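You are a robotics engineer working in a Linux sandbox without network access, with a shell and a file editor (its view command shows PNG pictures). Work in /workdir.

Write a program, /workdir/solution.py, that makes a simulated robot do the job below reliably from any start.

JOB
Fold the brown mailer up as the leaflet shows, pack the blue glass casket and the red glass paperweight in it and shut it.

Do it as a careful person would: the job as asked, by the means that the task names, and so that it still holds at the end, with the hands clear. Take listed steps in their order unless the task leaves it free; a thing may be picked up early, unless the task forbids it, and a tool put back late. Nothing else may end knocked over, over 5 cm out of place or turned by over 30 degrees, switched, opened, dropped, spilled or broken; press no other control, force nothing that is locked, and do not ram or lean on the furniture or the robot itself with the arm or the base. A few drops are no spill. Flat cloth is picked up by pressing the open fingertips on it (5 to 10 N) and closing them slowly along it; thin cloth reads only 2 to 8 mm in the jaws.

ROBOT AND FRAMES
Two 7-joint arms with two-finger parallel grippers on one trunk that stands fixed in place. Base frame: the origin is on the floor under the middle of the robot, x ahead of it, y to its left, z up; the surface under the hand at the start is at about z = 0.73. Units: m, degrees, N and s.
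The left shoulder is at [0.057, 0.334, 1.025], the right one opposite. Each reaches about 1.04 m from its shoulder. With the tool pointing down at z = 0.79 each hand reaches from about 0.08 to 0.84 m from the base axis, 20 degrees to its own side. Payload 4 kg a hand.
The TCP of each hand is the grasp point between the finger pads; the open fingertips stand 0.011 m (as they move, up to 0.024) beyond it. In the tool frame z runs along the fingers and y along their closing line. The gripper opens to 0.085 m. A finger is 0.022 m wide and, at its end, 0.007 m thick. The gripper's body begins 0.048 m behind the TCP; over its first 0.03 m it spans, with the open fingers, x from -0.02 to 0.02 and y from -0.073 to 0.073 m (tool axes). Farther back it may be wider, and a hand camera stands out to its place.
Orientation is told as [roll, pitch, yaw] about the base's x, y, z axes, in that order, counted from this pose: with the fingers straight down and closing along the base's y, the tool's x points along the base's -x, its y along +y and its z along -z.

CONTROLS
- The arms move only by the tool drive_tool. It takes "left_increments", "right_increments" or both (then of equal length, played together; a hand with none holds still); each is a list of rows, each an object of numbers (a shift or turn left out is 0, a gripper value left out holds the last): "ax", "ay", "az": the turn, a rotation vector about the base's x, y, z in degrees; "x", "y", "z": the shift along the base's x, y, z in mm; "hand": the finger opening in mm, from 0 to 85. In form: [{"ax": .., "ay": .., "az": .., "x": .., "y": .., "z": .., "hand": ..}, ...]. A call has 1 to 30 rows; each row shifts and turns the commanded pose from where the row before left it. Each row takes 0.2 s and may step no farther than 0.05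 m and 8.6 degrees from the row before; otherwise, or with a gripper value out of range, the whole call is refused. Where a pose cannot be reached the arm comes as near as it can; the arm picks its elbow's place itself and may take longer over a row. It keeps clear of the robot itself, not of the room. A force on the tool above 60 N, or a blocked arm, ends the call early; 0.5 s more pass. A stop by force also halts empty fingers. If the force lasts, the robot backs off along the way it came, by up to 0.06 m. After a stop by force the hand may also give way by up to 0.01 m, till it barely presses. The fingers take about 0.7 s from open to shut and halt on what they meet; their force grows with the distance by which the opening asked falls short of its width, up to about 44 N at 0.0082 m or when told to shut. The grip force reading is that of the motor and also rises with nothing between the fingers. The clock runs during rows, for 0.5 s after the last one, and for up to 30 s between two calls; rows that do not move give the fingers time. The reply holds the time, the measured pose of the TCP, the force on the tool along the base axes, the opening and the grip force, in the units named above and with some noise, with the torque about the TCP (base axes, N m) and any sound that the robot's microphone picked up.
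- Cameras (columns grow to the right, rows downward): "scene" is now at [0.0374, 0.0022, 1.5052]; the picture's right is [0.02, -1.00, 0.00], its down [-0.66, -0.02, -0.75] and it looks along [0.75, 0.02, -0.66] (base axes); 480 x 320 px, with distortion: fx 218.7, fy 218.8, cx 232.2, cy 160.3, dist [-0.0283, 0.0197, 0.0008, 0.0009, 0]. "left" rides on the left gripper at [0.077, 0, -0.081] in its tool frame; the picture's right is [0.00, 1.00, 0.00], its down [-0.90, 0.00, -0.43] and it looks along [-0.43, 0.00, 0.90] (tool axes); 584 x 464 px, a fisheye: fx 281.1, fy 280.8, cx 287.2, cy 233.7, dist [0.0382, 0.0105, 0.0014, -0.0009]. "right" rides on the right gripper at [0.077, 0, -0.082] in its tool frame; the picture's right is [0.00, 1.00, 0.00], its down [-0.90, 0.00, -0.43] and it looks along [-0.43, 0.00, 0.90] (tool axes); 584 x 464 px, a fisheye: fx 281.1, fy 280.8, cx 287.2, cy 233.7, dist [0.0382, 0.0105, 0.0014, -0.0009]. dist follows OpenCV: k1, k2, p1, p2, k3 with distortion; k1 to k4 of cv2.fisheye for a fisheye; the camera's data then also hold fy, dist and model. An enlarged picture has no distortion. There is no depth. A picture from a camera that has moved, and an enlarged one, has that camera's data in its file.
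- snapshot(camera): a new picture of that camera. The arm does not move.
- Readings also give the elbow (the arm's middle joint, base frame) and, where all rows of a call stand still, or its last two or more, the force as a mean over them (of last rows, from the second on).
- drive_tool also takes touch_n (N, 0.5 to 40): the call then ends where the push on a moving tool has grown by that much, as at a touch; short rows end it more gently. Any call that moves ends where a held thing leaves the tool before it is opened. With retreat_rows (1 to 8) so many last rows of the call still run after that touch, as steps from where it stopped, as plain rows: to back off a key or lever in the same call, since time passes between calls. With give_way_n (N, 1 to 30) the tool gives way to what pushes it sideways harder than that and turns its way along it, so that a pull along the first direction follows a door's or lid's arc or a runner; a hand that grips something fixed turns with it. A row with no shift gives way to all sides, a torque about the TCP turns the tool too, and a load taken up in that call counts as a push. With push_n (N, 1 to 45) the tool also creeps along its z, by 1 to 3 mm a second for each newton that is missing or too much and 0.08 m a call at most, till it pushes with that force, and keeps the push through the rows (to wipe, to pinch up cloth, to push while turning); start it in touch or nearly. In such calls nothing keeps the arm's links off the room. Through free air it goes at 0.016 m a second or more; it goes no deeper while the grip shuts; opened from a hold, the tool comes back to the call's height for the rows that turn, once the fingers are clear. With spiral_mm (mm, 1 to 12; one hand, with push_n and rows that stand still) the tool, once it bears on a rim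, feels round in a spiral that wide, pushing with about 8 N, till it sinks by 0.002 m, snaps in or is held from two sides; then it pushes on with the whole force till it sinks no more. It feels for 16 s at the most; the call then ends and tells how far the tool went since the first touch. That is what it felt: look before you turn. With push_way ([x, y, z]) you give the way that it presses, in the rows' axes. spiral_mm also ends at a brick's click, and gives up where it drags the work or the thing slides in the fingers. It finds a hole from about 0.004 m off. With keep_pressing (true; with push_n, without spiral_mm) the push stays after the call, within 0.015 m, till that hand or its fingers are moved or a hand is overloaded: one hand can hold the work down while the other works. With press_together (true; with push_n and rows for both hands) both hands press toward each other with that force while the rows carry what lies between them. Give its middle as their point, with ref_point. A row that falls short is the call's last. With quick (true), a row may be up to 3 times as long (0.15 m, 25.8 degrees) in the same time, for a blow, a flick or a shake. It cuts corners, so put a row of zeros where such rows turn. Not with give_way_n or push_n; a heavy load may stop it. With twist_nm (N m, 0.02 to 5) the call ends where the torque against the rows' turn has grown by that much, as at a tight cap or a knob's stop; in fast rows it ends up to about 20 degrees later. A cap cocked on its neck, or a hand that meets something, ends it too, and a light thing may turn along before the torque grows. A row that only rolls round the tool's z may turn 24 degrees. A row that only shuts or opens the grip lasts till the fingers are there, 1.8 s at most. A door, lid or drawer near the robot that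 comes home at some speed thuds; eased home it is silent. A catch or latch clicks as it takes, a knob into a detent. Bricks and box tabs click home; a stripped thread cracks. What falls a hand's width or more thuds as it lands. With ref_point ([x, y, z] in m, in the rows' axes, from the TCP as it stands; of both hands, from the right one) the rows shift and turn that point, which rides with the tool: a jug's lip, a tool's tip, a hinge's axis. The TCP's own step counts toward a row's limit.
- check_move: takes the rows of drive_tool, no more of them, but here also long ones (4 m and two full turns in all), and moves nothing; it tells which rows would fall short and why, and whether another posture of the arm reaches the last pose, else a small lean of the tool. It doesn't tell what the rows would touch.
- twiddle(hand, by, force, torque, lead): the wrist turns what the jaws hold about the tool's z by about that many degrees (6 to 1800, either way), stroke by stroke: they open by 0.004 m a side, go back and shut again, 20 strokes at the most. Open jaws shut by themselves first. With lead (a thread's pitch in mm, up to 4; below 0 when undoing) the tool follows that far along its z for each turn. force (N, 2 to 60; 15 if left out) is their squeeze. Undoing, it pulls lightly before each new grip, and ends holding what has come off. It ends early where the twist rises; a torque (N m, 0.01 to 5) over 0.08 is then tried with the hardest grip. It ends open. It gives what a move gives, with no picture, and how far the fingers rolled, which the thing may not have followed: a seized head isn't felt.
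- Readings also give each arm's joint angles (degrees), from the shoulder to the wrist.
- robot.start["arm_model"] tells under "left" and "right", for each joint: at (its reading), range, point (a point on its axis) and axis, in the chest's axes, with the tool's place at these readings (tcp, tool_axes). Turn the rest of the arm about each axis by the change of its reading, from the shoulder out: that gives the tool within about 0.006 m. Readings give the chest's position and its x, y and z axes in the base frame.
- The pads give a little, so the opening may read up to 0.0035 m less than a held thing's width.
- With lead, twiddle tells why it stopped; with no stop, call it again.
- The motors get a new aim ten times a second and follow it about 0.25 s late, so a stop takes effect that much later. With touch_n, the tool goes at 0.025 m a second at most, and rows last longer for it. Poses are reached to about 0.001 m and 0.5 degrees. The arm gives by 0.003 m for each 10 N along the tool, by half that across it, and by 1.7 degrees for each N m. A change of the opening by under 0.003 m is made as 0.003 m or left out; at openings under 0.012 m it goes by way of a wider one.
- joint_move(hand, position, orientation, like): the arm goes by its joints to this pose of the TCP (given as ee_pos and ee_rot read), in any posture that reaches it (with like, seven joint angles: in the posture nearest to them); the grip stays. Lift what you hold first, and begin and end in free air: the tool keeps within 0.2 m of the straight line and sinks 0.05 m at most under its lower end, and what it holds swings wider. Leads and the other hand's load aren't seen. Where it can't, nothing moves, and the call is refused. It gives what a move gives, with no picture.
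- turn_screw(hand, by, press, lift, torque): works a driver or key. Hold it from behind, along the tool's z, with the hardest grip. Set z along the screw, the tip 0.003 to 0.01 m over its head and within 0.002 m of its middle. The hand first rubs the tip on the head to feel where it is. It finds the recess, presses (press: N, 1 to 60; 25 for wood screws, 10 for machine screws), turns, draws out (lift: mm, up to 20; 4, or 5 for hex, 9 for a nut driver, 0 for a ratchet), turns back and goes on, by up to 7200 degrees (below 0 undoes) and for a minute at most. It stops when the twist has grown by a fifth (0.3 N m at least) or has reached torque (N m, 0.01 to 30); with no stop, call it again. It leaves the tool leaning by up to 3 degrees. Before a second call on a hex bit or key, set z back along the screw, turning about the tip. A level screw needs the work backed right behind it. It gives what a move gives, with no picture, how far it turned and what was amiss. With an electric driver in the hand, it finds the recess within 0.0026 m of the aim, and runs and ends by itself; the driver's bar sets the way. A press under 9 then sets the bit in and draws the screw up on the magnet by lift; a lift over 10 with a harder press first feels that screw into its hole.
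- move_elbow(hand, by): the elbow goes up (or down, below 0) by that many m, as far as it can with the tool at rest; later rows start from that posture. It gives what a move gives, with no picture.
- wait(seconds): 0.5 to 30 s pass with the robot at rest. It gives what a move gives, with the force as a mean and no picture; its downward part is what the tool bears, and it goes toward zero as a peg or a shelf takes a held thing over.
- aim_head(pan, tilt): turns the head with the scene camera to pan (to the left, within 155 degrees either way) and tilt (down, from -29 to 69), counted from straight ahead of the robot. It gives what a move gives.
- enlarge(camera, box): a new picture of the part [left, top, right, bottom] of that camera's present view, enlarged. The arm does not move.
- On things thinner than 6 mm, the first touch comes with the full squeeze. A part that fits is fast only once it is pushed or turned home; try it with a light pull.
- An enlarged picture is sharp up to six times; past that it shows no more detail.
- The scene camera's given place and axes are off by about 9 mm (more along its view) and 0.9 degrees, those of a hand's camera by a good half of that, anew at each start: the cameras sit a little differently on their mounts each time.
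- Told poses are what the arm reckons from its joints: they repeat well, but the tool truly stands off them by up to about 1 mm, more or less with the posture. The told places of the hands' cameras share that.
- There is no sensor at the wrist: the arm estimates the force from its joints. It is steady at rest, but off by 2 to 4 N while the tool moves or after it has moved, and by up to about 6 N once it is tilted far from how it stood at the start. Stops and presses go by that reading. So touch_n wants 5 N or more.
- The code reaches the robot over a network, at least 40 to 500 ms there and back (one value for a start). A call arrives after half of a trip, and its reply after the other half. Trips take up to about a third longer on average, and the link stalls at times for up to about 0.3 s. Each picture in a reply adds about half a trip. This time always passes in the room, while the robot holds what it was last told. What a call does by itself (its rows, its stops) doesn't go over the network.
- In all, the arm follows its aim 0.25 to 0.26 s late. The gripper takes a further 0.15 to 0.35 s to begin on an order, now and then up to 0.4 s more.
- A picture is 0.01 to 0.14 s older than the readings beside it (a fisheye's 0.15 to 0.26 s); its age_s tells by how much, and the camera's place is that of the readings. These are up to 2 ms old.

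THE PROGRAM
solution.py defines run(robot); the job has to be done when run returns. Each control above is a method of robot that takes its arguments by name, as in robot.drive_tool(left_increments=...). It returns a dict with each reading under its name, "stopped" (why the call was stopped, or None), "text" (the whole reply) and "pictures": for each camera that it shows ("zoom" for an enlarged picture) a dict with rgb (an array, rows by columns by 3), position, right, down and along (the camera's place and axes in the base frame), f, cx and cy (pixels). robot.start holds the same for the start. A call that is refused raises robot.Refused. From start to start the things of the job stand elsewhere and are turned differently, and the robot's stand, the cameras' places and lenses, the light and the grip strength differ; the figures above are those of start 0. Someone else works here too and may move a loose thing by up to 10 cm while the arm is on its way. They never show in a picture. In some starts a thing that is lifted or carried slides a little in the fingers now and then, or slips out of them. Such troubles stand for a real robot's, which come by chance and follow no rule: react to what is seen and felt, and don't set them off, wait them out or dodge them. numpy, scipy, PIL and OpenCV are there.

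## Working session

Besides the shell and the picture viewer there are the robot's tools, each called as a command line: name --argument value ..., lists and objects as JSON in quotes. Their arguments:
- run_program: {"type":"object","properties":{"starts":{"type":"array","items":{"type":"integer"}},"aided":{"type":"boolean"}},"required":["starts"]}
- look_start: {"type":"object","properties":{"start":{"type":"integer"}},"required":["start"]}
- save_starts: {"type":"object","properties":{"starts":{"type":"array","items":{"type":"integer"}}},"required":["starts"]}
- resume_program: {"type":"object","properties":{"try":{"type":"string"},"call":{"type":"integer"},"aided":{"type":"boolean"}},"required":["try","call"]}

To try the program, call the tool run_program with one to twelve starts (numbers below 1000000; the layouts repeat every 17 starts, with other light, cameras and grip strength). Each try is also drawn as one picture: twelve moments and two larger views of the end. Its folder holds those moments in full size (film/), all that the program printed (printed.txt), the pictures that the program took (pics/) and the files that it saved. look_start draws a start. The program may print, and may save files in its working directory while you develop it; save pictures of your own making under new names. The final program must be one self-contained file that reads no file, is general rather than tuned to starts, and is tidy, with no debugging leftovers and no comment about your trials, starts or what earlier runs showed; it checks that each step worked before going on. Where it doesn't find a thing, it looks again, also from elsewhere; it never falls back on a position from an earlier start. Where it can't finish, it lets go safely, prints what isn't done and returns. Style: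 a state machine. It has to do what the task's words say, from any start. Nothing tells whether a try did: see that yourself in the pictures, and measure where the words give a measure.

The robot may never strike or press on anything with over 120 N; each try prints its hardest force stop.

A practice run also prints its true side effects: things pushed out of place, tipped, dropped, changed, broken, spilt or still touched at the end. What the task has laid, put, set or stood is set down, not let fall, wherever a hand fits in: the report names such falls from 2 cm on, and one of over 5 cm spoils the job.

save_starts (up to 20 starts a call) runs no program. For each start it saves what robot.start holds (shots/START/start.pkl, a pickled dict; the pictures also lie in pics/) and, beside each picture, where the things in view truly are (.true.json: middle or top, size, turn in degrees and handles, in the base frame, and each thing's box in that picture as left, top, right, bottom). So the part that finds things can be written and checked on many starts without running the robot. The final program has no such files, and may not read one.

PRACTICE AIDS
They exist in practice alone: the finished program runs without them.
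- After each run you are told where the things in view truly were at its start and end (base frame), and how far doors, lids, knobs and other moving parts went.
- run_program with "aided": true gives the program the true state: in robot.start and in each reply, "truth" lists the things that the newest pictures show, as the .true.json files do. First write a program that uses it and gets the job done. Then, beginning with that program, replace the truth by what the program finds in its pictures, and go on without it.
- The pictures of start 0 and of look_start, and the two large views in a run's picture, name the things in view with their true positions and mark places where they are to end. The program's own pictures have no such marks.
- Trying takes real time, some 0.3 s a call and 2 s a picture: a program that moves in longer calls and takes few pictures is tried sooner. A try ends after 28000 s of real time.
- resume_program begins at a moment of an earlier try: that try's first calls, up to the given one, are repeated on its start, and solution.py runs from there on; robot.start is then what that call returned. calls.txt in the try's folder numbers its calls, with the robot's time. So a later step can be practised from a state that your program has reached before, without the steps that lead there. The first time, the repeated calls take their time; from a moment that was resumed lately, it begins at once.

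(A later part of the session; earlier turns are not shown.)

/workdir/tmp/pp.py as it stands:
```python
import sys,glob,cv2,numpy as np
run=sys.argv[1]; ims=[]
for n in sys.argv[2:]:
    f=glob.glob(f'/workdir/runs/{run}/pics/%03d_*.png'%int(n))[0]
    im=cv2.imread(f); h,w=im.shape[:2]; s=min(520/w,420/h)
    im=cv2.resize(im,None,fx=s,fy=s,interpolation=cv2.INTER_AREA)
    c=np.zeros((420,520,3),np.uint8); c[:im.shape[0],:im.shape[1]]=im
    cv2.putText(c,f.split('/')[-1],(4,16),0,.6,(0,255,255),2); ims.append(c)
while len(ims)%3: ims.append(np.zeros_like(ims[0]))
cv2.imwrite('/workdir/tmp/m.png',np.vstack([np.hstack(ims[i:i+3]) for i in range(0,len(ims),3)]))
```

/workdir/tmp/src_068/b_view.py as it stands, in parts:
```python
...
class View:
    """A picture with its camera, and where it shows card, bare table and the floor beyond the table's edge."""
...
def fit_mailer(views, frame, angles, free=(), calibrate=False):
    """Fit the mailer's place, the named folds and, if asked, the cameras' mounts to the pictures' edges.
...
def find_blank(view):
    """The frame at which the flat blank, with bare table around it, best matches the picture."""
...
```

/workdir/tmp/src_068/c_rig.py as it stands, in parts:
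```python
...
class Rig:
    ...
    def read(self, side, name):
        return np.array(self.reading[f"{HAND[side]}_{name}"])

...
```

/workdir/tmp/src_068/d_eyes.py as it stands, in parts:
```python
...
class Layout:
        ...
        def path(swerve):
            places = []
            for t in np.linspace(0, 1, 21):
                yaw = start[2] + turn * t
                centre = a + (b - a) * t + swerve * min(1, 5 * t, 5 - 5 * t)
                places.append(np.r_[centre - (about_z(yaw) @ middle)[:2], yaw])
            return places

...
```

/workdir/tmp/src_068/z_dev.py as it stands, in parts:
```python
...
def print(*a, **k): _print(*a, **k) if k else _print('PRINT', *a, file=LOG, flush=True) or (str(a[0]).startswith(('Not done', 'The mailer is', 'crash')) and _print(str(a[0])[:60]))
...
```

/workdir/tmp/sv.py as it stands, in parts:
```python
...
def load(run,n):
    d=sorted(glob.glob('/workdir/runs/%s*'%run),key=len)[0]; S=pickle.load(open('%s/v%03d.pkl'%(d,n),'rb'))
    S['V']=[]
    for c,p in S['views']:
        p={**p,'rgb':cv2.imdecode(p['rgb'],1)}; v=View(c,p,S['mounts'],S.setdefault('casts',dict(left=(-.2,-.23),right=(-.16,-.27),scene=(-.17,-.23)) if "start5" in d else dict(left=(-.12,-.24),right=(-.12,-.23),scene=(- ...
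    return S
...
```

View /workdir/tmp/m.png

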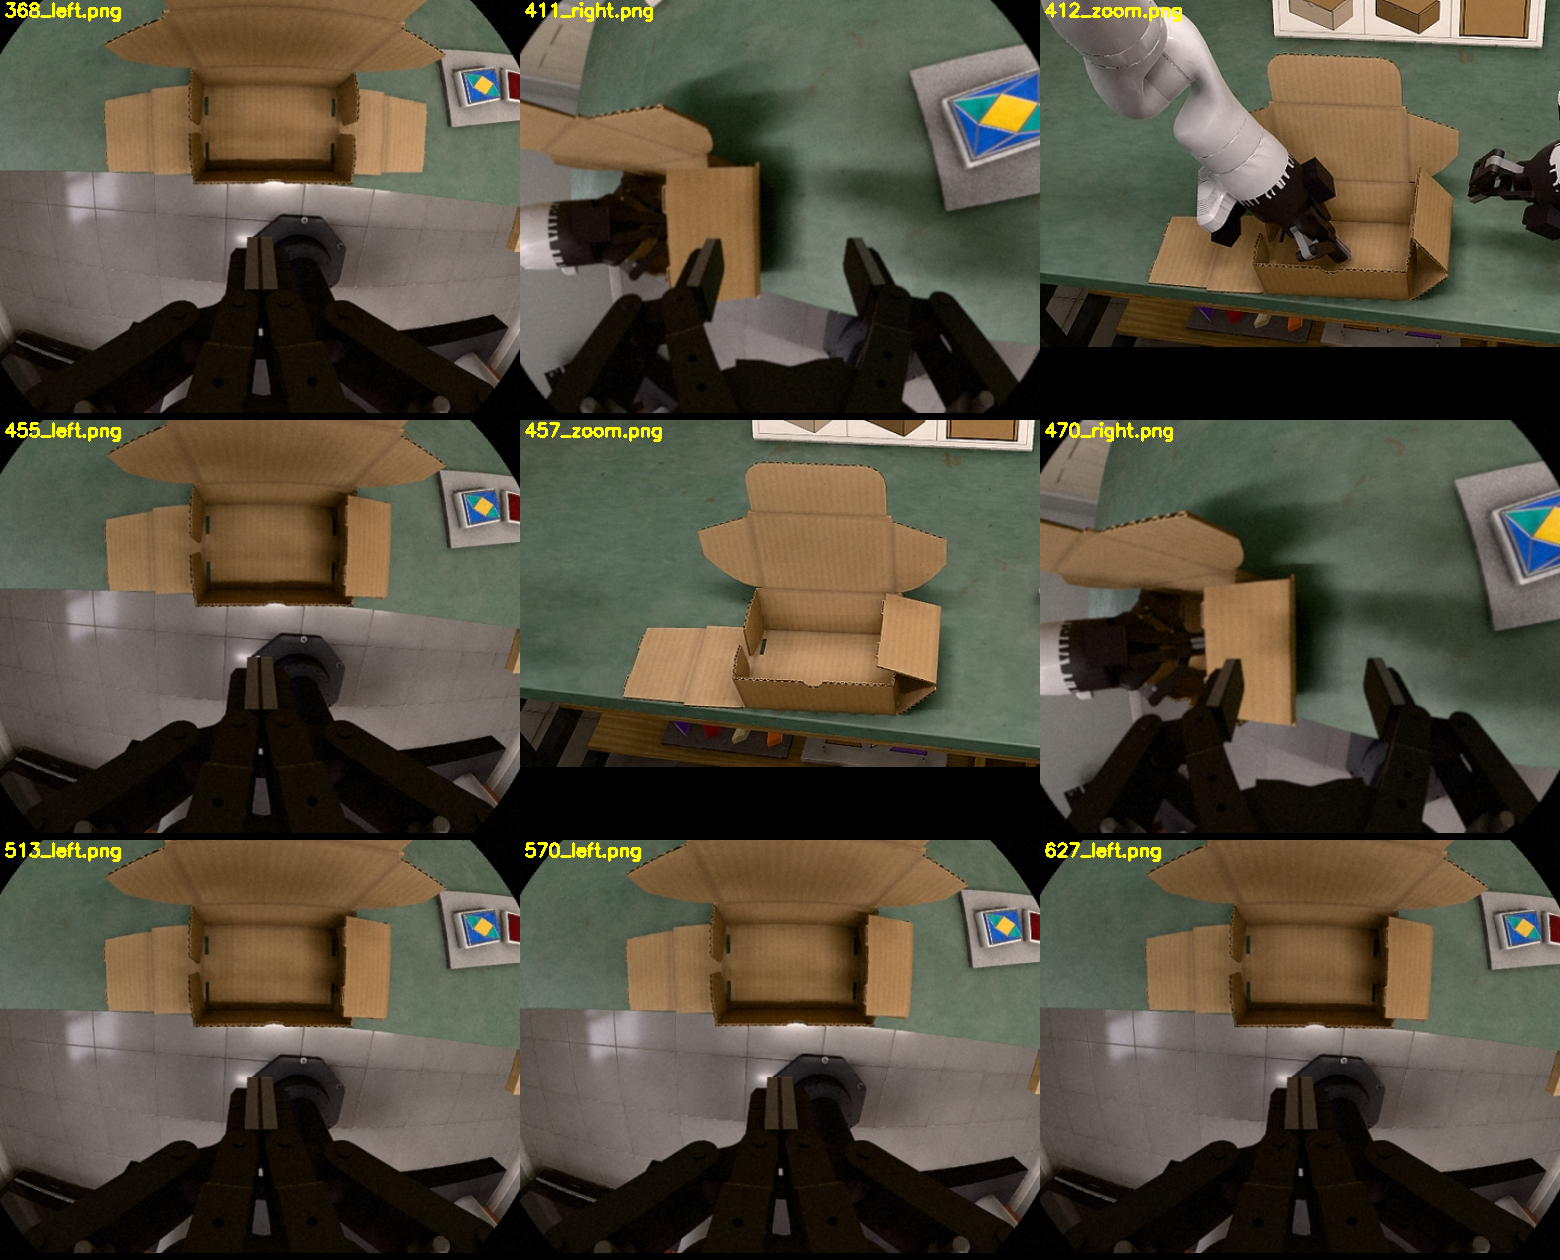

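```bash
cd /workdir; cat src/z_dev.py; cat src/mk.sh; sed -n 190,290p src/d_eyes.py; cat tmp/sum.py tmp/rl.sh
```

```text
# ================= development hooks
import pickle, sys, os
np.set_printoptions(precision=1, suppress=True, linewidth=200)
LOG = open('log.txt', 'w')
def say(*a): print(*a, file=LOG, flush=True)
_print = print
def print(*a, **k): _print(*a, **k) if k else _print('PRINT', *a, file=LOG, flush=True) or (str(a[0]).startswith(('Not done', 'The mailer is', 'crash')) and _print(str(a[0])[:60]))
TRUTH, FRESH, NPIC = {}, {}, [0]
_N = {'front wall': 'front', 'back wall': 'back', 'lid': 'lid', 'tuck flap': 'tuck'}
for _s, _x in (('left', 'L'), ('right', 'R')):
    for _a, _b in (('back ear', 'back ear'), ('front ear', 'front ear'), ('lid wing', 'wing'), ('outer wall', 'outer'), ('wall top', 'top'), ('inner wall', 'inner')): _N[_s + ' ' + _a] = _b + _x
def _short(n): return ''.join(w[0] for w in n[:-1].split()) + n[-1] if n[-1] in 'LR' else n[:2]
def _tang(T): return {_N[n]: t['now'] for n, t in T.items() if n in _N and 'now' in t}
def _side(x):
    A = _tang(TRUTH); k = side_folds(x, 0, 0, 0); return " ".join("%.1f" % A[n] for n in k) + " tab u%.1f z%.1f" % tuple(abs(on_panel("inner" + SUFFIX[x], [x * 231.5, 30, 1.5], A)[0][[0]]).tolist() + [on_panel("inner" + SUFFIX[x], [x * 231.5, 30, 1.5], A)[0][2]])
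def _tplace():
    m = TRUTH.get('brown mailer'); return None if m is None else np.r_[np.array(m['centre'][:2]) * 1000, m['yaw']]
def _caller():
    f = sys._getframe(2); out = []
    while f:
        if isinstance(f.f_locals.get('self'), Job) and f.f_code.co_name not in ('approach', '<listcomp>', 'inspect', 'view_from_left_hand', 'step_aside', 'side_bends'): out.append('%s:%d' % (f.f_code.co_name, f.f_lineno))
        f = f.f_back
    return out[0] if out else ''
_call = Rig.call; _last = [{}]
def call(self, control, **a):
    r = _call(self, control, **a); FRESH.clear()
    for t in r.get('truth') or []: n = t['name'].replace('brown mailer ', ''); TRUTH[n] = FRESH[n] = t
    if control in ('drive_tool', 'joint_move', 'move_elbow') or control == 'wait' and a['seconds'] > .6:
        o = '  %-18s %4.0f' % (_caller(), r['time_s']) + {'move_elbow': ' ELBOW', 'joint_move': ' JM'}.get(control, '')
        for s in HAND:
            if HAND[s] + '_increments' in a or a.get('hand') == HAND[s]:
                o += ' %s%s F%s w%.0f e%.0f q%d/%d/%d/%d' % (HAND[s][0], self.pose_of(*self.tcp(s), self.width(s)).tip.round().astype(int), self.force(s).round().astype(int), self.width(s), np.linalg.norm(self.tcp(s)[0] - self.aim[s][0]), *self.read(s, 'joint angles')[[2, 4, 5, 6]])
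        A = _tang(FRESH); ch = {n: v for n, v in A.items() if abs(v - _last[0].get(n, 0)) > 1.5}; _last[0].update(ch)
        o += ' ' + ' '.join('%s=%.0f' % (_short(n), v) for n, v in sorted(ch.items()))
        if _caller().startswith(('roll_in', 'drop_tabs', 'seat_tabs', 'x_')):
            o += ''.join(' | %s g%.0f w%.1f' % (_side(s), self.read(s, 'gripper_force'), self.width(s)) for s in HAND if HAND[s] + '_increments' in a)
        if r['stopped']: o += ' STOP ' + str(r['stopped'])[:90]
        o += ''.join(' ' + l.replace('hand out of reach, approached as far as the arm can', 'SHORT')[:150] for l in r['text'].split('\n') if 'heard' in l or 'out of reach' in l and control != 'move_elbow' or 'stops so far' in l)
        say(re.sub(r'(?<=\S) +', ' ', o).replace('[ ', '['))
    return r
Rig.call = call
_vinit = View.__init__
def vinit(self, camera, picture, *a): _vinit(self, camera, picture, *a); self.raw = picture; self.truth = dict(FRESH)
View.__init__ = vinit
def _dump(eyes, views, tag, **k):
    NPIC[0] += 1
    pickle.dump(dict(views=[(v.camera, {**v.raw, 'rgb': cv2.imencode('.png', v.raw['rgb'])[1]}) for v in views], mounts=eyes.mounts, casts=eyes.casts, place=eyes.rig.frame.place, angles=dict(eyes.angles), tang=_tang(TRUTH), tplace=_tplace(), truth=dict(TRUTH), tag=tag, wide={k: v for k, v in eyes.wide.raw.items() if k != 'rgb'}, **k), open('v%03d.pkl' % NPIC[0], 'wb'))
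_settle = Eyes.settle; _fit = fit_mailer; _q = [0]
def fit_mailer(*a, **k): r = _fit(*a, **k); _q[0] = r[2:]; return r
def settle(self, views, free=()):
    _dump(self, views, _caller(), free=free); before = self.rig.frame.place
    try: _settle(self, views, free)
    finally:
        tp = _tplace(); A = _tang(TRUTH)
        say('SEE %d %s at %s moved %s err %s n=%d q=%.2f' % (NPIC[0], _caller(), self.rig.frame.place, self.rig.frame.place - before, None if tp is None else self.rig.frame.place - tp, *_q[0]), ' '.join('%s=%.0f/%.0f' % (_short(n), v, A.get(n, -99)) for n, v in sorted(self.angles.items()) if n in free or n in A and abs(v - A[n]) > 6))
Eyes.settle = settle
_cal = Eyes.calibrate
def calibrate(self):
    _cal(self); tp = _tplace(); say('CAL', self.rig.frame.place, None if tp is None else self.rig.frame.place - tp, _q[0], *self.mounts.values(), *[(c * 100).round() for c in map(np.array, self.casts.values())])
Eyes.calibrate = calibrate
_ft = fit_thing; _seen = []
def fit_thing(view, thing, near):
    r = _ft(view, thing, near); t = TRUTH.get(thing.name)
    if not any(view is v for v in _seen): _seen[:] = _seen[-2:] + [view]; _dump(JOB[0].eyes, [view], 'thing', thing=tuple(thing), near=near)
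    say('THING', NPIC[0], thing.name[:4], '%.2f' % r[0], r[1], *([] if t is None else ['err', r[1] - np.r_[t['centre'][:2], t.get('foot_top_z', [0, 0])[1]] * 1000, round((r[2] - t['yaw'] - (90 if thing is PAPERWEIGHT else 0) + 90) % 180 - 90), 'tilt', t.get('tilt')])); return r
JOB, CALLS, MODEL = [], [0], [None]
class _Stop(Exception): pass
_attempt = attempt
def attempt(job, name, action):
    JOB[:] = [job]; r = job.rig
    if action is STATES[name].step:
        L = job.layout
        pickle.dump(dict(state=name, mounts=job.eyes.mounts, casts=job.eyes.casts, angles=job.eyes.angles, place=r.frame.place, asked=r.asked, holder=job.holder, braced=r.braced, clicks=r.clicks, layout=L and dict(edge=L.edge, goal=L.goal, room=L.room.astype(np.float16)), wide=job.eyes.wide and job.eyes.wide.raw, model=MODEL[0], calls=CALLS[0], aim=r.aim), open('state_%03d.pkl' % CALLS[0], 'wb'))
        say('STATE', name, 'call', CALLS[0], 'try', job.repeats + 1, *(['goal', L.goal, 'edge', L.edge] if 'blank' in name else []))
        if name == STOP_AT: raise _Stop
    def logged(job, *a):
        try: action(job, *a)
        except Setback as e:
            say('FAIL', name, action.__name__, repr(e)[:200])
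            if HALT: raise _Stop
            raise
    return _attempt(job, name, logged)
_call2 = Rig.call
def call2(self, control, **a):
    CALLS[0] += 1; return _call2(self, control, **a)
Rig.call = call2
_run = run
def run(robot):
    global STOP_AT
    if RESUME and robot.start['time_s'] > 1:
        pass
        S = pickle.load(open(RESUME, 'rb')); CALLS[0] = S['calls']; MODEL[0] = S['model']; robot.start.update({k: v for k, v in S['model'].items() if k not in robot.start})
        _init = Job.__init__
        def init(self, robot):
            _init(self, robot); self.eyes.mounts.update(S['mounts']); self.eyes.angles = S['angles']; self.rig.frame = Frame(*S['place']); self.rig.asked = S['asked']; self.holder = S['holder']
            self.rig.braced = S.get('braced', {}); self.rig.clicks = S.get('clicks', 0); self.rig.aim = S.get('aim', self.rig.aim)
            if 'left_ee_pos' not in robot.start: self.rig.wait(.5)
            self.eyes.casts.update(S.get('casts', dict(left=(-.2, -.23), right=(-.16, -.27)))); self.eyes.wide = View('scene', S['wide'], self.eyes.mounts, self.eyes.casts)
            L = self.layout = Layout.__new__(Layout); L.edge = S['layout']['edge']; L.room = S['layout']['room'].astype(np.float32); L.plan = TableMap(self.eyes.wide, 5); L.goal = L.best_place()
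        Job.__init__ = init
        for n in list(STATES):
            if n == (FIRST or S['state']): break
            del STATES[n]
    else: MODEL[0] = {k: robot.start[k] for k in ('arm_model', 'chest axes', 'chest position')}
    try: _run(robot)
    except _Stop: print('stopped')
    except Exception:
        import traceback; say(traceback.format_exc()); print('crash')
#!/bin/bash
# mk.sh [final] ; env RESUME=state pkl, FIRST=state name, STOP=state name, HALT=1 (stop at first setback), EXTRA=file
cd /workdir/src; cat [a-f]_*.py > /workdir/solution.py
if [ "$1" != final ]; then
echo -e "\nSTOP_AT='$STOP'; RESUME='$RESUME'; FIRST='$FIRST'; HALT='$HALT'" >> /workdir/solution.py; cat z_dev.py $EXTRA >> /workdir/solution.py
fi
python3 -m py_compile /workdir/solution.py && echo built
    def find_thing(self, thing):
        """Roughly where the thing's top is, from the head or, failing that, from the right hand."""
        spot = spot_thing(self.overview(), thing)
        if spot is None:
            self.rig.rise(RIGHT)
            self.rig.home(RIGHT)
            spot = spot_thing(self.overview(), thing)
        for point in ((560, -160, TABLE_Z), self.rig.frame.to_world([60, -60, 0]), (680, -300, TABLE_Z)):
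            if spot is None:
                spot = spot_thing(self.view_from_above(RIGHT, np.array(point), height=300), thing)
        require(spot is not None, f"the {thing.name} is not in view")
        return np.r_[spot, TABLE_Z + BOARD_HEIGHT + thing.height]

    def locate_thing(self, thing):
        """The middle of the thing's top and its heading, where the sight lines of two close views meet."""
        top = self.find_thing(thing)
        self.rig.rise(RIGHT, 150)
        views = []
        for spin in (-25, 25):
            views.append(self.view_from_above(RIGHT, top + about_z(spin) @ [0, spin, 0], spin, 120))
            score, top, _ = fit_thing(views[-1], thing, top)
            require(score > .08, f"the {thing.name} is not where it was seen")
        for _ in range(2):
            fits = [fit_thing(view, thing, top) for view in views]
            top, gap = meeting([view.eye() for view in views], [fit[1] for fit in fits])
        require(gap < 4 and -10 < top[2] - TABLE_Z - thing.height < 40, f"the {thing.name} has moved")
        return top, fits[-1][2]


class Layout:
    """The free part of the table around the flat blank, from the scene camera."""

    def __init__(self, view, frame):
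        self.plan = plan = TableMap(view, 5)
        blank = cv2.dilate(np.uint8(plan.of(view.silhouette(frame, {})) > 0), np.ones((5, 5))) > 0
        bare = cv2.morphologyEx(np.uint8(plan.of(view.table) > .5), cv2.MORPH_OPEN, np.ones((5, 5))) > 0
        columns = bare.any(0) & (abs(plan.y[0] - frame.place[1]) < 400)
        self.edge = np.percentile(plan.x[bare.argmax(0)[columns], 0], 35)
        taken = np.uint8(~bare & ~blank & (plan.x > self.edge + 25))
        taken &= cv2.dilate(cv2.erode(taken, np.ones((7, 7))), np.ones((19, 19)))
        outside, inside = (cv2.distanceTransform(mask, cv2.DIST_L2, 5) for mask in (1 - taken, taken))
        self.room = (outside - inside) * plan.cell
        self.goal = self.best_place()

    def crowding(self, place, outline, margin):
        """By how much the outline, laid at a place, comes nearer than margin to other things."""
        cells = (Frame(*place).to_world(outline)[:, :2] - self.plan.corner) / self.plan.cell
        rows, columns = np.clip(cells.round().astype(int), 0, np.array(self.room.shape) - 1).T
        return np.maximum(0, margin - self.room[rows, columns]).max()

    def unfitness(self, place):
        """Zero where the blank can be folded: square to the robot, within reach and with room for the hands."""
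        x, y, yaw = place
        sides = np.array([(u * side, v, 0) for u in (245, 262) for v in range(-30, 31, 10) for side in HAND])
        reach = 2 * max(0, 450 + .2 * (y - 200) - x, 195 - y) + max(0, x - 510, x + .8 * (y - 200) - 525)
        return (3 * self.crowding(place, np.r_[RIM, sides], 12) + 3 * max(0, self.edge + 45 - x) + reach
                + 5 * max(0, abs(wrap(yaw + 87)) - 3))

    def best_place(self):
        def cost(place):
            nearby = [place + shift for shift in ((10, 10, 0), (-10, -10, 0), (10, -10, 0), (-10, 10, 0))]
            return sum(map(self.unfitness, nearby)) + .1 * np.linalg.norm(place[:2] - [480, 200])

        return min(np.mgrid[400:601:10, 150:351:10, -87:-86].reshape(3, -1).T, key=cost)

    def suits(self, place, slack):
        return distance(place, self.goal) < slack / 2 or self.unfitness(place) < self.unfitness(self.goal) + slack

    def packing_place(self):
        """A place for the folded box, toward the middle of the robot as far as there is room."""
        x = max(475, self.edge + 65)
        place = np.array([x, 130, np.interp(x, [480, 530], [-83, -87])])
        while self.crowding(place, PANELS["base"].rim, 110) > 0 and place[1] < self.goal[1]:
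            place[1] += 10
        return place

    def way(self, start):
        """Places from start to the goal, turning about the blank's middle and swerving round other things."""
        middle, goal, left = np.array([0, 60, 0]), self.goal, distance(start, self.goal)
        if left < 25:  # aim beyond the goal by the play of the fingertips in the notches
            goal = goal + (goal - start) * 11 / max(left, 11)
        a, b = (Frame(*place).to_world(middle)[:2] for place in (start, goal))
        turn = wrap(goal[2] - start[2])

        def path(swerve):
            places = []
            for t in np.linspace(0, 1, 21):
                yaw = start[2] + turn * t
                centre = a + (b - a) * t + swerve * min(1, 5 * t, 5 - 5 * t)
                places.append(np.r_[centre - (about_z(yaw) @ middle)[:2], yaw])
            return places

        def cost(swerve):
            return .1 * np.linalg.norm(swerve) + sum(
                self.crowding(place, RIM[::2], 25) + max(0, self.edge + 110 - Frame(*place).to_world(middle)[0])
                for place in path(swerve))

        return path(min(np.mgrid[-60:61:20, -60:121:20].reshape(2, -1).T, key=cost))

# summary of a batch: python3 tmp/sum.py 053
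import sys,glob,re,os
import numpy as np
for d in sorted(glob.glob('/workdir/runs/%s*'%sys.argv[1]),key=lambda d:int(d.split('start')[1])):
    if not os.path.exists(d+'/log.txt'): continue
    L=open(d+'/log.txt').read().split('\n'); E=[];Q=[]; st=''
    out=[]
    for l in L:
        if l.startswith('STATE'): st=l
        m=re.search(r'err \[(.*?)\] n=(\d+) q=([\d.]+)',l)
        if m and l.startswith('SEE'): E.append([float(x) for x in m[1].split()]); Q.append(float(m[3]))
        m=re.search(r'moved \[(.*?)\]',l)
        if l.startswith('SEE') and m and 'square' not in l and np.abs([float(x) for x in m[1].split()]).max()>9: out.append('   '+l[:130])
        if l.startswith('FAIL'): out.append('   c'+re.search(r'call (\d+)',st)[1]+' '+l[5:].replace('Setback','')[:150])
        if l.startswith('Traceback') or 'Error' in l: out.append('   '+l[:150])
    E=np.abs(np.array(E)) if E else np.zeros((1,3))
    print(d.split('/')[-1],'| last',st[6:40],'| err p90',np.percentile(E,90,0).round(1),'max',E.max(0).round(1),'qmin',min(Q,default=0),'|',next((l[6:40] for l in L[::-1] if l.startswith('PRINT')),''))
    print('\n'.join(out[:int(os.environ.get('N',8))])) if out else None
#!/bin/bash
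# roll log
grep "|\|FAIL\|Trace\|Error\|SEE.*check_side" /workdir/runs/$1*/log.txt | sed 's/ q-\?[0-9]*\/[-0-9\/]*//; s/STOP stopped[^|]*/STOP/; s/ [a-z]*[RL]=[-0-9]*//g; s/ w[0-9]* e/ e/; s/^ *//; s/ [a-z][a-z]=[0-9]*//g' | cut -c1-130 | tail -n +${2:-1}
```

```bash
cd /workdir; ls runs/068_start114/pics | grep png | tr '\n' ' '; echo; grep -n "joint_move" runs/068_start114/calls.txt | tr '\n' ';'
```

```text
000_left.png 000_right.png 000_scene.png 006_scene.png 010_left.png 015_left.png 020_left.png 026_right.png 031_right.png 036_right.png 039_scene.png 040_zoom.png 044_left.png 046_right.png 047_zoom.png 057_zoom.png 061_left.png 063_right.png 064_zoom.png 065_scene.png 074_zoom.png 075_zoom.png 078_right.png 079_zoom.png 081_scene.png 088_left.png 089_zoom.png 108_left.png 110_zoom.png 116_right.png 117_zoom.png 124_left.png 125_zoom.png 143_left.png 146_zoom.png 149_left.png 150_zoom.png 159_right.png 160_zoom.png 175_left.png 180_left.png 182_zoom.png 185_right.png 186_zoom.png 193_left.png 194_zoom.png 202_left.png 203_zoom.png 208_left.png 209_zoom.png 220_left.png 223_zoom.png 227_left.png 228_zoom.png 242_left.png 245_zoom.png 248_right.png 249_zoom.png 250_scene.png 256_left.png 257_zoom.png 265_left.png 266_zoom.png 280_left.png 282_zoom.png 285_left.png 286_zoom.png 294_right.png 295_zoom.png 303_right.png 304_zoom.png 319_left.png 322_zoom.png 325_left.png 326_zoom.png 334_right.png 335_zoom.png 353_left.png 355_zoom.png 360_left.png 361_zoom.png 368_right.png 369_zoom.png 379_right.png 381_zoom.png 397_left.png 399_zoom.png 402_left.png 403_zoom.png 409_right.png 410_zoom.png 411_scene.png 420_right.png 421_zoom.png 422_scene.png 427_right.png 428_zoom.png 434_right.png 435_zoom.png 440_right.png 441_zoom.png 442_scene.png 485_left.png 487_zoom.png 488_scene.png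 493_left.png 494_zoom.png 495_scene.png 502_right.png 503_zoom.png 504_scene.png 548_left.png 550_zoom.png 551_scene.png 556_left.png 557_zoom.png 558_scene.png 565_right.png 566_zoom.png 567_scene.png 611_left.png 613_zoom.png 614_scene.png 619_left.png 620_zoom.png 621_scene.png 628_right.png 629_zoom.png 630_scene.png 674_left.png 676_zoom.png 677_scene.png 
1:1 6.6 s joint_move;2:2 13.8 s joint_move;16:16 39.2 s joint_move;28:28 62.3 s joint_move;41:41 85.6 s joint_move;42:42 88.5 s joint_move;55:55 113.2 s joint_move;56:56 116.1 s joint_move;138:138 290.9 s joint_move;298:298 631.9 s joint_move;302:302 642.8 s joint_move;310:310 653.0 s joint_move;328:328 695.0 s joint_move;339:339 725.5 s joint_move;426:426 897.3 s joint_move;430:430 908.5 s joint_move;439:439 920.5 s joint_move;488:488 1015.1 s joint_move;501:501 1034.5 s joint_move;550:550 1126.3 s joint_move;563:563 1146.5 s joint_move;612:612 1238.2 s joint_move;625:625 1257.9 s joint_move;
```

```bash
cd /workdir; cat > tmp/map.py <<'E'
import sys,glob,os
run=sys.argv[1]
P=sorted(os.path.basename(f)[:-4] for f in glob.glob(f'/workdir/runs/{run}/pics/*.png') if not os.path.basename(f).startswith('000'))
C=[l.split() for l in open(f'/workdir/runs/{run}/calls.txt') if 'snapshot' in l or 'enlarge' in l]
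print(len(P),len(C)); lo=int(sys.argv[2]); hi=int(sys.argv[3])
print('; '.join(f'{p}=c{c[0]}@{c[1]}' for p,c in zip(P,C) if lo<=int(p[:3])<=hi))
E
python3 tmp/map.py 068_start115 320 470; python3 tmp/map.py 068_start114 315 490; python3 tmp/pp.py 068_start114 319 335 353 369 381 397 410 421 441 442 485 487
```

```text
111 111
327_left=c283@558.0; 329_zoom=c285@561.0; 332_left=c288@567.4; 333_zoom=c289@567.5; 340_right=c296@584.0; 341_zoom=c297@584.1; 352_right=c307@611.2; 353_zoom=c308@611.4; 368_left=c322@645.0; 370_zoom=c324@647.4; 374_left=c327@653.5; 375_zoom=c328@653.6; 381_right=c334@665.6; 382_zoom=c335@665.8; 392_right=c344@688.0; 393_zoom=c345@688.1; 398_right=c350@696.2; 399_zoom=c351@696.3; 405_right=c357@712.8; 406_zoom=c358@712.9; 411_right=c363@722.3; 412_zoom=c364@722.4; 455_left=c405@797.4; 457_zoom=c407@800.4; 463_left=c412@809.4; 464_zoom=c413@809.5; 470_right=c419@820.8
129 129
319_left=c275@567.0; 322_zoom=c278@571.4; 325_left=c281@579.1; 326_zoom=c282@579.5; 334_right=c289@597.8; 335_zoom=c290@598.1; 353_left=c306@647.6; 355_zoom=c308@650.2; 360_left=c313@659.3; 361_zoom=c314@659.7; 368_right=c320@671.4; 369_zoom=c321@671.8; 379_right=c331@701.0; 381_zoom=c332@701.4; 397_left=c347@739.0; 399_zoom=c349@742.4; 402_left=c352@749.1; 403_zoom=c353@749.5; 409_right=c359@762.5; 410_zoom=c360@762.8; 411_scene=c361@763.2; 420_right=c370@788.6; 421_zoom=c371@789.0; 422_scene=c372@790.0; 427_right=c377@801.5; 428_zoom=c378@801.9; 434_right=c384@819.3; 435_zoom=c385@819.7; 440_right=c390@829.8; 441_zoom=c391@830.2; 442_scene=c392@830.6; 485_left=c434@913.5; 487_zoom=c436@916.3; 488_scene=c437@916.7
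```

View /workdir/tmp/m.png

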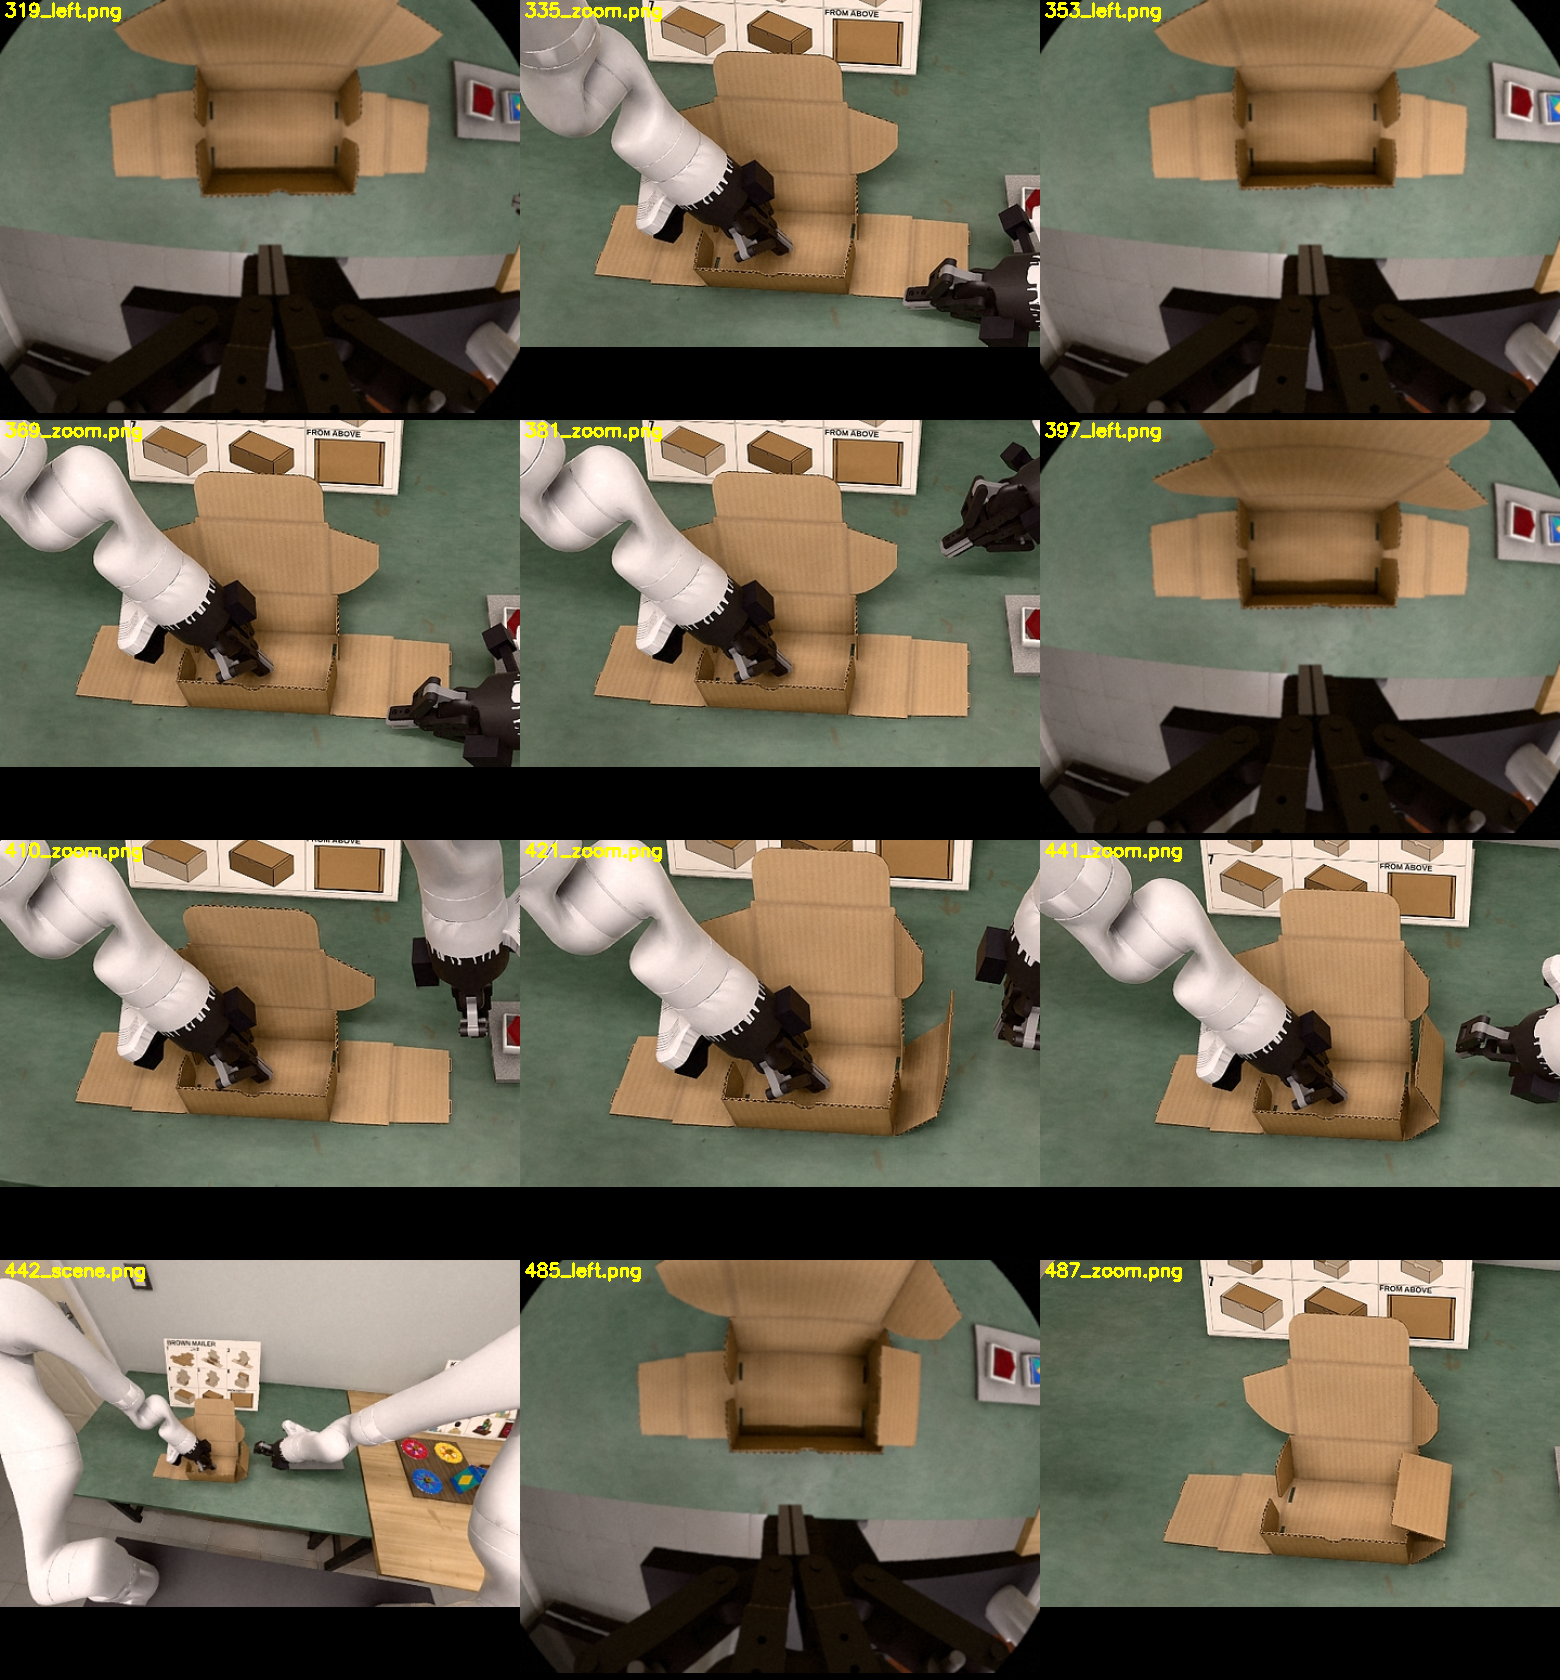

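```bash
cd /workdir
cat > tmp/mkstate.py <<'E'
# builds dev resume states from the pictures of a final run
import json,sys,glob
exec(open('/workdir/tmp/sv.py').read().split("if __name__")[0])
exec(open('/workdir/src/e_poses.py').read())
mounts={c:np.zeros(6) for c in ('scene','left','right')}; casts={}
def V(n):
    f=glob.glob('/workdir/runs/%s/pics/%03d_*.png'%(RUN,n))[0]; p=json.load(open(f[:-4]+'.json')); p['rgb']=cv2.imread(f)[...,::-1].copy()
    c=f[:-4].split('_')[-1]; v=View('scene' if c=='zoom' else c,p,mounts,casts); v.raw=p; return v
def cal(ns,z):
    vs=[V(n) for n in ns]; fr=fit_mailer(vs,find_blank(vs[0]),{},calibrate=True).frame
    vs.append(V(z)); fr=fit_mailer(vs,fr,{},calibrate=True).frame; print(fr.place,mounts); return fr,vs[-2]
def save(name,state,calls,fr,angles,wide,L,start,asked={-1:0.,1:0.},holder=None,braced={}):
    S=pickle.load(open('/workdir/shots/%d/start.pkl'%start,'rb'))
    pickle.dump(dict(state=state,mounts=mounts,casts=casts,angles=angles,place=fr.place,asked=asked,holder=holder,braced=braced,clicks=0,layout=dict(edge=L.edge,goal=L.goal,room=L.room.astype(np.float16)),wide=wide.raw,model={k:S[k] for k in('arm_model','chest axes','chest position')},calls=calls),open('/workdir/tmp/'+name,'wb'))
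E
grep -n "^LEFT\|RIGHT =" src/a_base.py; cat runs/068_start115/pics/368_left.json | head -c 600; sed -n 1,200p src/b_view.py
```

```text
16:LEFT, RIGHT = -1, 1
{"position": [0.5322, 0.2324, 1.0604], "right": [0.0652, -0.9979, 0.0028], "down": [-0.9618, -0.0621, 0.2665], "along": [-0.2657, -0.0201, -0.9638], "f": 281.1, "cx": 287.2, "cy": 233.7, "fy": 280.8, "dist": [0.0382, 0.0105, 0.0014, -0.0009], "model": "fisheye", "age_s": 0.219}
# ---------------------------------------------------------------- pictures

def largest_hull(mask):
    """The convex hull of a mask's large parts."""
    mask = cv2.morphologyEx(mask.astype(np.uint8), cv2.MORPH_OPEN, np.ones((5, 5)))
    count, labels, stats, _ = cv2.connectedComponentsWithStats(mask)
    if count > 1:
        areas = stats[1:, cv2.CC_STAT_AREA]
        large = np.isin(labels, 1 + np.flatnonzero(areas > .1 * areas.max()))
        mask = cv2.fillConvexPoly(np.zeros_like(mask), cv2.convexHull(cv2.findNonZero(large.astype(np.uint8))), 1)
    return mask > 0


class View:
    """A picture with its camera, and where it shows card, bare table and the floor beyond the table's edge."""

    def __init__(self, camera, picture, mounts, casts):
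        self.camera, self.mounts = camera, mounts
        self.position = np.array(picture["position"]) * 1000
        self.axes = np.array([picture["right"], picture["down"], picture["along"]])
        self.focus = np.array([picture["f"], picture.get("fy", picture["f"])])
        self.centre = np.array([picture["cx"], picture["cy"]])
        self.model, self.dist = picture.get("model"), picture.get("dist")
        self.rgb = cv2.GaussianBlur(picture["rgb"].astype(np.float32), (0, 0), .8)
        self.light = np.log(self.rgb + 4)
        red, blue = self.light[..., 0] - self.light[..., 1], self.light[..., 2] - self.light[..., 1]
        self.lit = self.rgb.max(2) > 28
        if camera not in casts:
            casts[camera] = self.table_colour(red, blue)
        self.red, self.blue = red - casts[camera][0], blue - casts[camera][1]
        self.table = self.lit & (abs(self.red) < .15) & (abs(self.blue) < .11)
        self.top = largest_hull(self.table)
        shade = self.light[..., 1] - np.median(self.light[..., 1][self.table]) if self.top.any() else 0
        beyond = ~self.top & (camera != "scene")  # the head looks under the table, where much is as brown as card
        self.card = (self.lit & (self.red > .22) & (self.red < .9) & (self.blue < -.03)
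                     & (self.top | beyond & (shade > -.1)))
        self.ground = self.table | beyond & (self.blue > .03) & (shade > -1)
        self.vote = self.card.astype(np.float32) - self.ground

    def table_colour(self, red, blue):
        """The table's colour as this camera shows it: the greenest that is common in front of the robot."""
        plan = TableMap(self, 8, corner=(400, -300), size=(600, 1000))
        colours = np.dstack([plan.of(red), plan.of(blue)])[plan.of(self.rgb[..., 1]) > 40]
        require(len(colours) > 100, "the table is not in view")
        near = colours.max(1) <= np.percentile(colours.max(1), 12)
        for _ in range(4):
            colour = np.median(colours[near], axis=0)
            near = abs(colours - colour).max(1) < .1
        return colour

    def eye(self):
        """Where the camera stands, allowing for how it sits on its mount."""
        mount = self.mounts[self.camera]
        return self.position - mount[:3] @ turned(mount[3:]) @ self.axes

    def project(self, points):
        """Pixels of points in the base frame."""
        mount = self.mounts[self.camera]
        d = (points - self.position) @ (turned(mount[3:]) @ self.axes).T + mount[:3]
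        radius = np.hypot(d[..., 0], d[..., 1]) + 1e-9
        if self.model == "fisheye":
            angle = np.minimum(np.arctan2(radius, d[..., 2]), 1.5)
            xy = d[..., :2] * (angle * np.polyval([*self.dist[::-1], 1], angle ** 2) / radius)[..., None]
        else:
            xy = d[..., :2] / np.maximum(d[..., 2:], radius[..., None] / 2)
            if self.dist is not None:
                k1, k2, p1, p2, k3 = self.dist
                x, y, r2 = xy[..., 0], xy[..., 1], (xy ** 2).sum(-1)
                skew = np.stack([2 * p1 * x * y + p2 * (r2 + 2 * x * x), p1 * (r2 + 2 * y * y) + 2 * p2 * x * y], -1)
                xy = xy * np.polyval([k3, k2, k1, 1], r2)[..., None] + skew
        return xy * self.focus + self.centre

    @staticmethod
    def sample(image, pixels):
        pixels = pixels.astype(np.float32)
        return cv2.remap(image.astype(np.float32), pixels[..., 0], pixels[..., 1], cv2.INTER_LINEAR)

    def silhouette(self, frame, angles):
        mask = np.zeros(self.card.shape, np.uint8)
        for face in (-1, 1):
            pixels = self.project(rim_at(frame, angles, UP * face * CARD_THICKNESS / 2))
            for i in range(len(PANELS)):
                cv2.fillPoly(mask, [np.round(pixels[RIM_PANEL == i] * 16).astype(np.int32)], 1, shift=4)
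        return mask

    def overlap(self, frame, angles):
        """Card less bare ground inside the mailer's silhouette, in square mm at the mailer's distance."""
        scale = np.linalg.norm(frame.origin - self.position) / self.focus[0]
        return float(self.vote[self.silhouette(frame, angles) > 0].sum()) * scale ** 2

    def rim_pixels(self, frame, angles):
        """For each rim point: its pixel, the outward normal there and half the rim's width in pixels."""
        pixels = self.project(rim_at(frame, angles))
        along, outward, across = (self.project(rim_at(frame, angles, way)) - pixels
                                  for way in (RIM_ALONG, RIM_OUTWARD, UP * CARD_THICKNESS / 2))
        normals = unit(along[:, ::-1] * [1, -1])
        normals *= np.where((normals * outward).sum(1) < 0, -1, 1)[:, None]
        return pixels, normals, abs((normals * across).sum(1))

    def contrast(self, frame, angles, name):
        """The mean step in brightness across a panel's rim, which also shows a panel in front of other card."""
        pixels, normals, _ = (x[RIM_PANEL == list(PANELS).index(name)] for x in self.rim_pixels(frame, angles))
        light = self.sample(self.light[..., 1], pixels[:, None] + normals[:, None] * np.arange(-3, 4)[:, None])
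        return np.minimum(np.ptp(light, axis=1), .4).mean()

    def edges(self, frame, angles, reach):
        """Match the silhouette to card-against-ground edges within reach pixels.

        Gives the matched rim points, their normals, where along these they were seen, and how many other
        points of the silhouette the picture contradicts.
        """
        pixels, normals, half = self.rim_pixels(frame, angles)
        pixels = pixels + normals * half[:, None]
        mask = self.silhouette(frame, angles)
        free = self.sample(mask, pixels[:, None] + normals[:, None] * np.array([2.5, 5])[:, None]).max(1) < .2
        steps = np.arange(-reach - 3, reach + 3.1, .5)
        line = pixels[:, None] + normals[:, None] * steps[:, None]
        brown = np.minimum(self.red - .2, 1.5 * (.01 - self.blue))
        brown, card, ground, table = (self.sample(image, line) for image in (brown, self.card, self.ground, self.table))
        crossing = (brown[:, 6:-7] > 0) & (brown[:, 7:-6] <= 0) & (card[:, 2:-11] > .5) & (ground[:, 12:-1] > .5)
        best = np.where(crossing, abs(steps[6:-7]), np.inf).argmin(1)
        found = free & crossing.any(1)
        i = np.flatnonzero(found)
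        before, after = brown[i, best[i] + 6], brown[i, best[i] + 7]
        offset = steps[best[i] + 6] + .5 * before / (before - after) - half[i]
        middle = len(steps) // 2
        lacking = (table[:, middle - 5] > .5) & (table[:, middle] > .5)
        beyond = self.sample(self.table, pixels[:, None] + normals[:, None] * np.arange(6, 41, 4)[:, None])
        wrong = free & ~found & (lacking | (card[:, middle + 6] > .5) & (beyond.max(1) > .9))
        return i, normals[i], (pixels[i] * normals[i]).sum(1) + offset, int(wrong.sum())


Fit = namedtuple("Fit", "frame angles points share")


def fit_mailer(views, frame, angles, free=(), calibrate=False):
    """Fit the mailer's place, the named folds and, if asked, the cameras' mounts to the pictures' edges.

    Gives the frame, the folds, the number of edge points that agree and their share of all that tell.
    """
    cameras = sorted({view.camera for view in views}) if calibrate else []
    mounts = views[0].mounts
    prior = np.r_[frame.place, [angles.get(name, 0) for name in free], np.zeros(6 * len(cameras))]
    spread = np.r_[20, 20, 5, [4] * len(free), [6, 6, 6, .6, .6, .6] * len(cameras)]

    def unpack(x):
        mounts.update(zip(cameras, x[3 + len(free):].reshape(-1, 6).copy()))
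        return Frame(*x[:3]), {**angles, **dict(zip(free, x[3:]))}

    def misfit(x):
        rim = rim_at(*unpack(x))
        errors = [(view.project(rim[i]) * normals).sum(1) - seen for view, (i, normals, seen, _) in zip(views, matches)]
        return np.concatenate(errors + [(x - prior) / spread])

    x = np.r_[prior[:3 + len(free)], np.ravel([mounts[camera] for camera in cameras])]
    for reach in (18, 12, 8, 5, 3) if calibrate else (9, 5, 3):
        matches = [view.edges(*unpack(x), reach) for view in views]
        x = least_squares(misfit, x, loss="cauchy", f_scale=reach / 4, x_scale=spread, max_nfev=8).x
    errors = misfit(x)[:-len(x)]
    agree = int((abs(errors) < 2).sum())
    return Fit(*unpack(x), agree, agree / (len(errors) + sum(match[3] for match in matches) + 1))


class TableMap:
    """A picture laid out on a level plane, as a grid over the base frame's x and y."""

    def __init__(self, view, cell, height=0.0, corner=(150, -650), size=(1000, 1450)):
        self.view, self.cell, self.corner = view, cell, np.array(corner, float)
        self.x, self.y = np.mgrid[0:size[0]:cell, 0:size[1]:cell] + self.corner[:, None, None]
        self.pixels = view.project(np.dstack([self.x, self.y, np.full(self.x.shape, TABLE_Z + height)]))

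    def of(self, image):
        return self.view.sample(image, self.pixels)


def find_blank(view):
    """The frame at which the flat blank, with bare table around it, best matches the picture."""
    plan, half = TableMap(view, 8), 42
    vote = cv2.copyMakeBorder(plan.of(view.vote), *[half] * 4, cv2.BORDER_CONSTANT)
    results = []
    for yaw in range(-180, 180, 4):
        mask = np.zeros((2 * half + 1,) * 2, np.uint8)
        for panel in PANELS.values():
            cells = (panel.corners @ about_z(yaw).T)[:, 1::-1] / plan.cell + half
            cv2.fillPoly(mask, [np.round(cells * 16).astype(np.int32)], 1, shift=4)
        ring = cv2.dilate(mask, np.ones((7, 7), np.uint8)) - mask
        pattern = (mask / mask.sum() - ring / ring.sum()).astype(np.float32)
        _, score, _, (column, row) = cv2.minMaxLoc(cv2.matchTemplate(vote, pattern, cv2.TM_CCORR))
        results.append((score, plan.x[row, column], plan.y[row, column], yaw))
    score, *place = max(results)
    return Frame(*place) if score > 1 else None
```

save_starts --starts '[114,115]'

```text
shots/114: start.pkl, pics/000_scene.true.json, pics/000_right.true.json, pics/000_left.true.json
shots/115: start.pkl, pics/000_scene.true.json, pics/000_right.true.json, pics/000_left.true.json
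```

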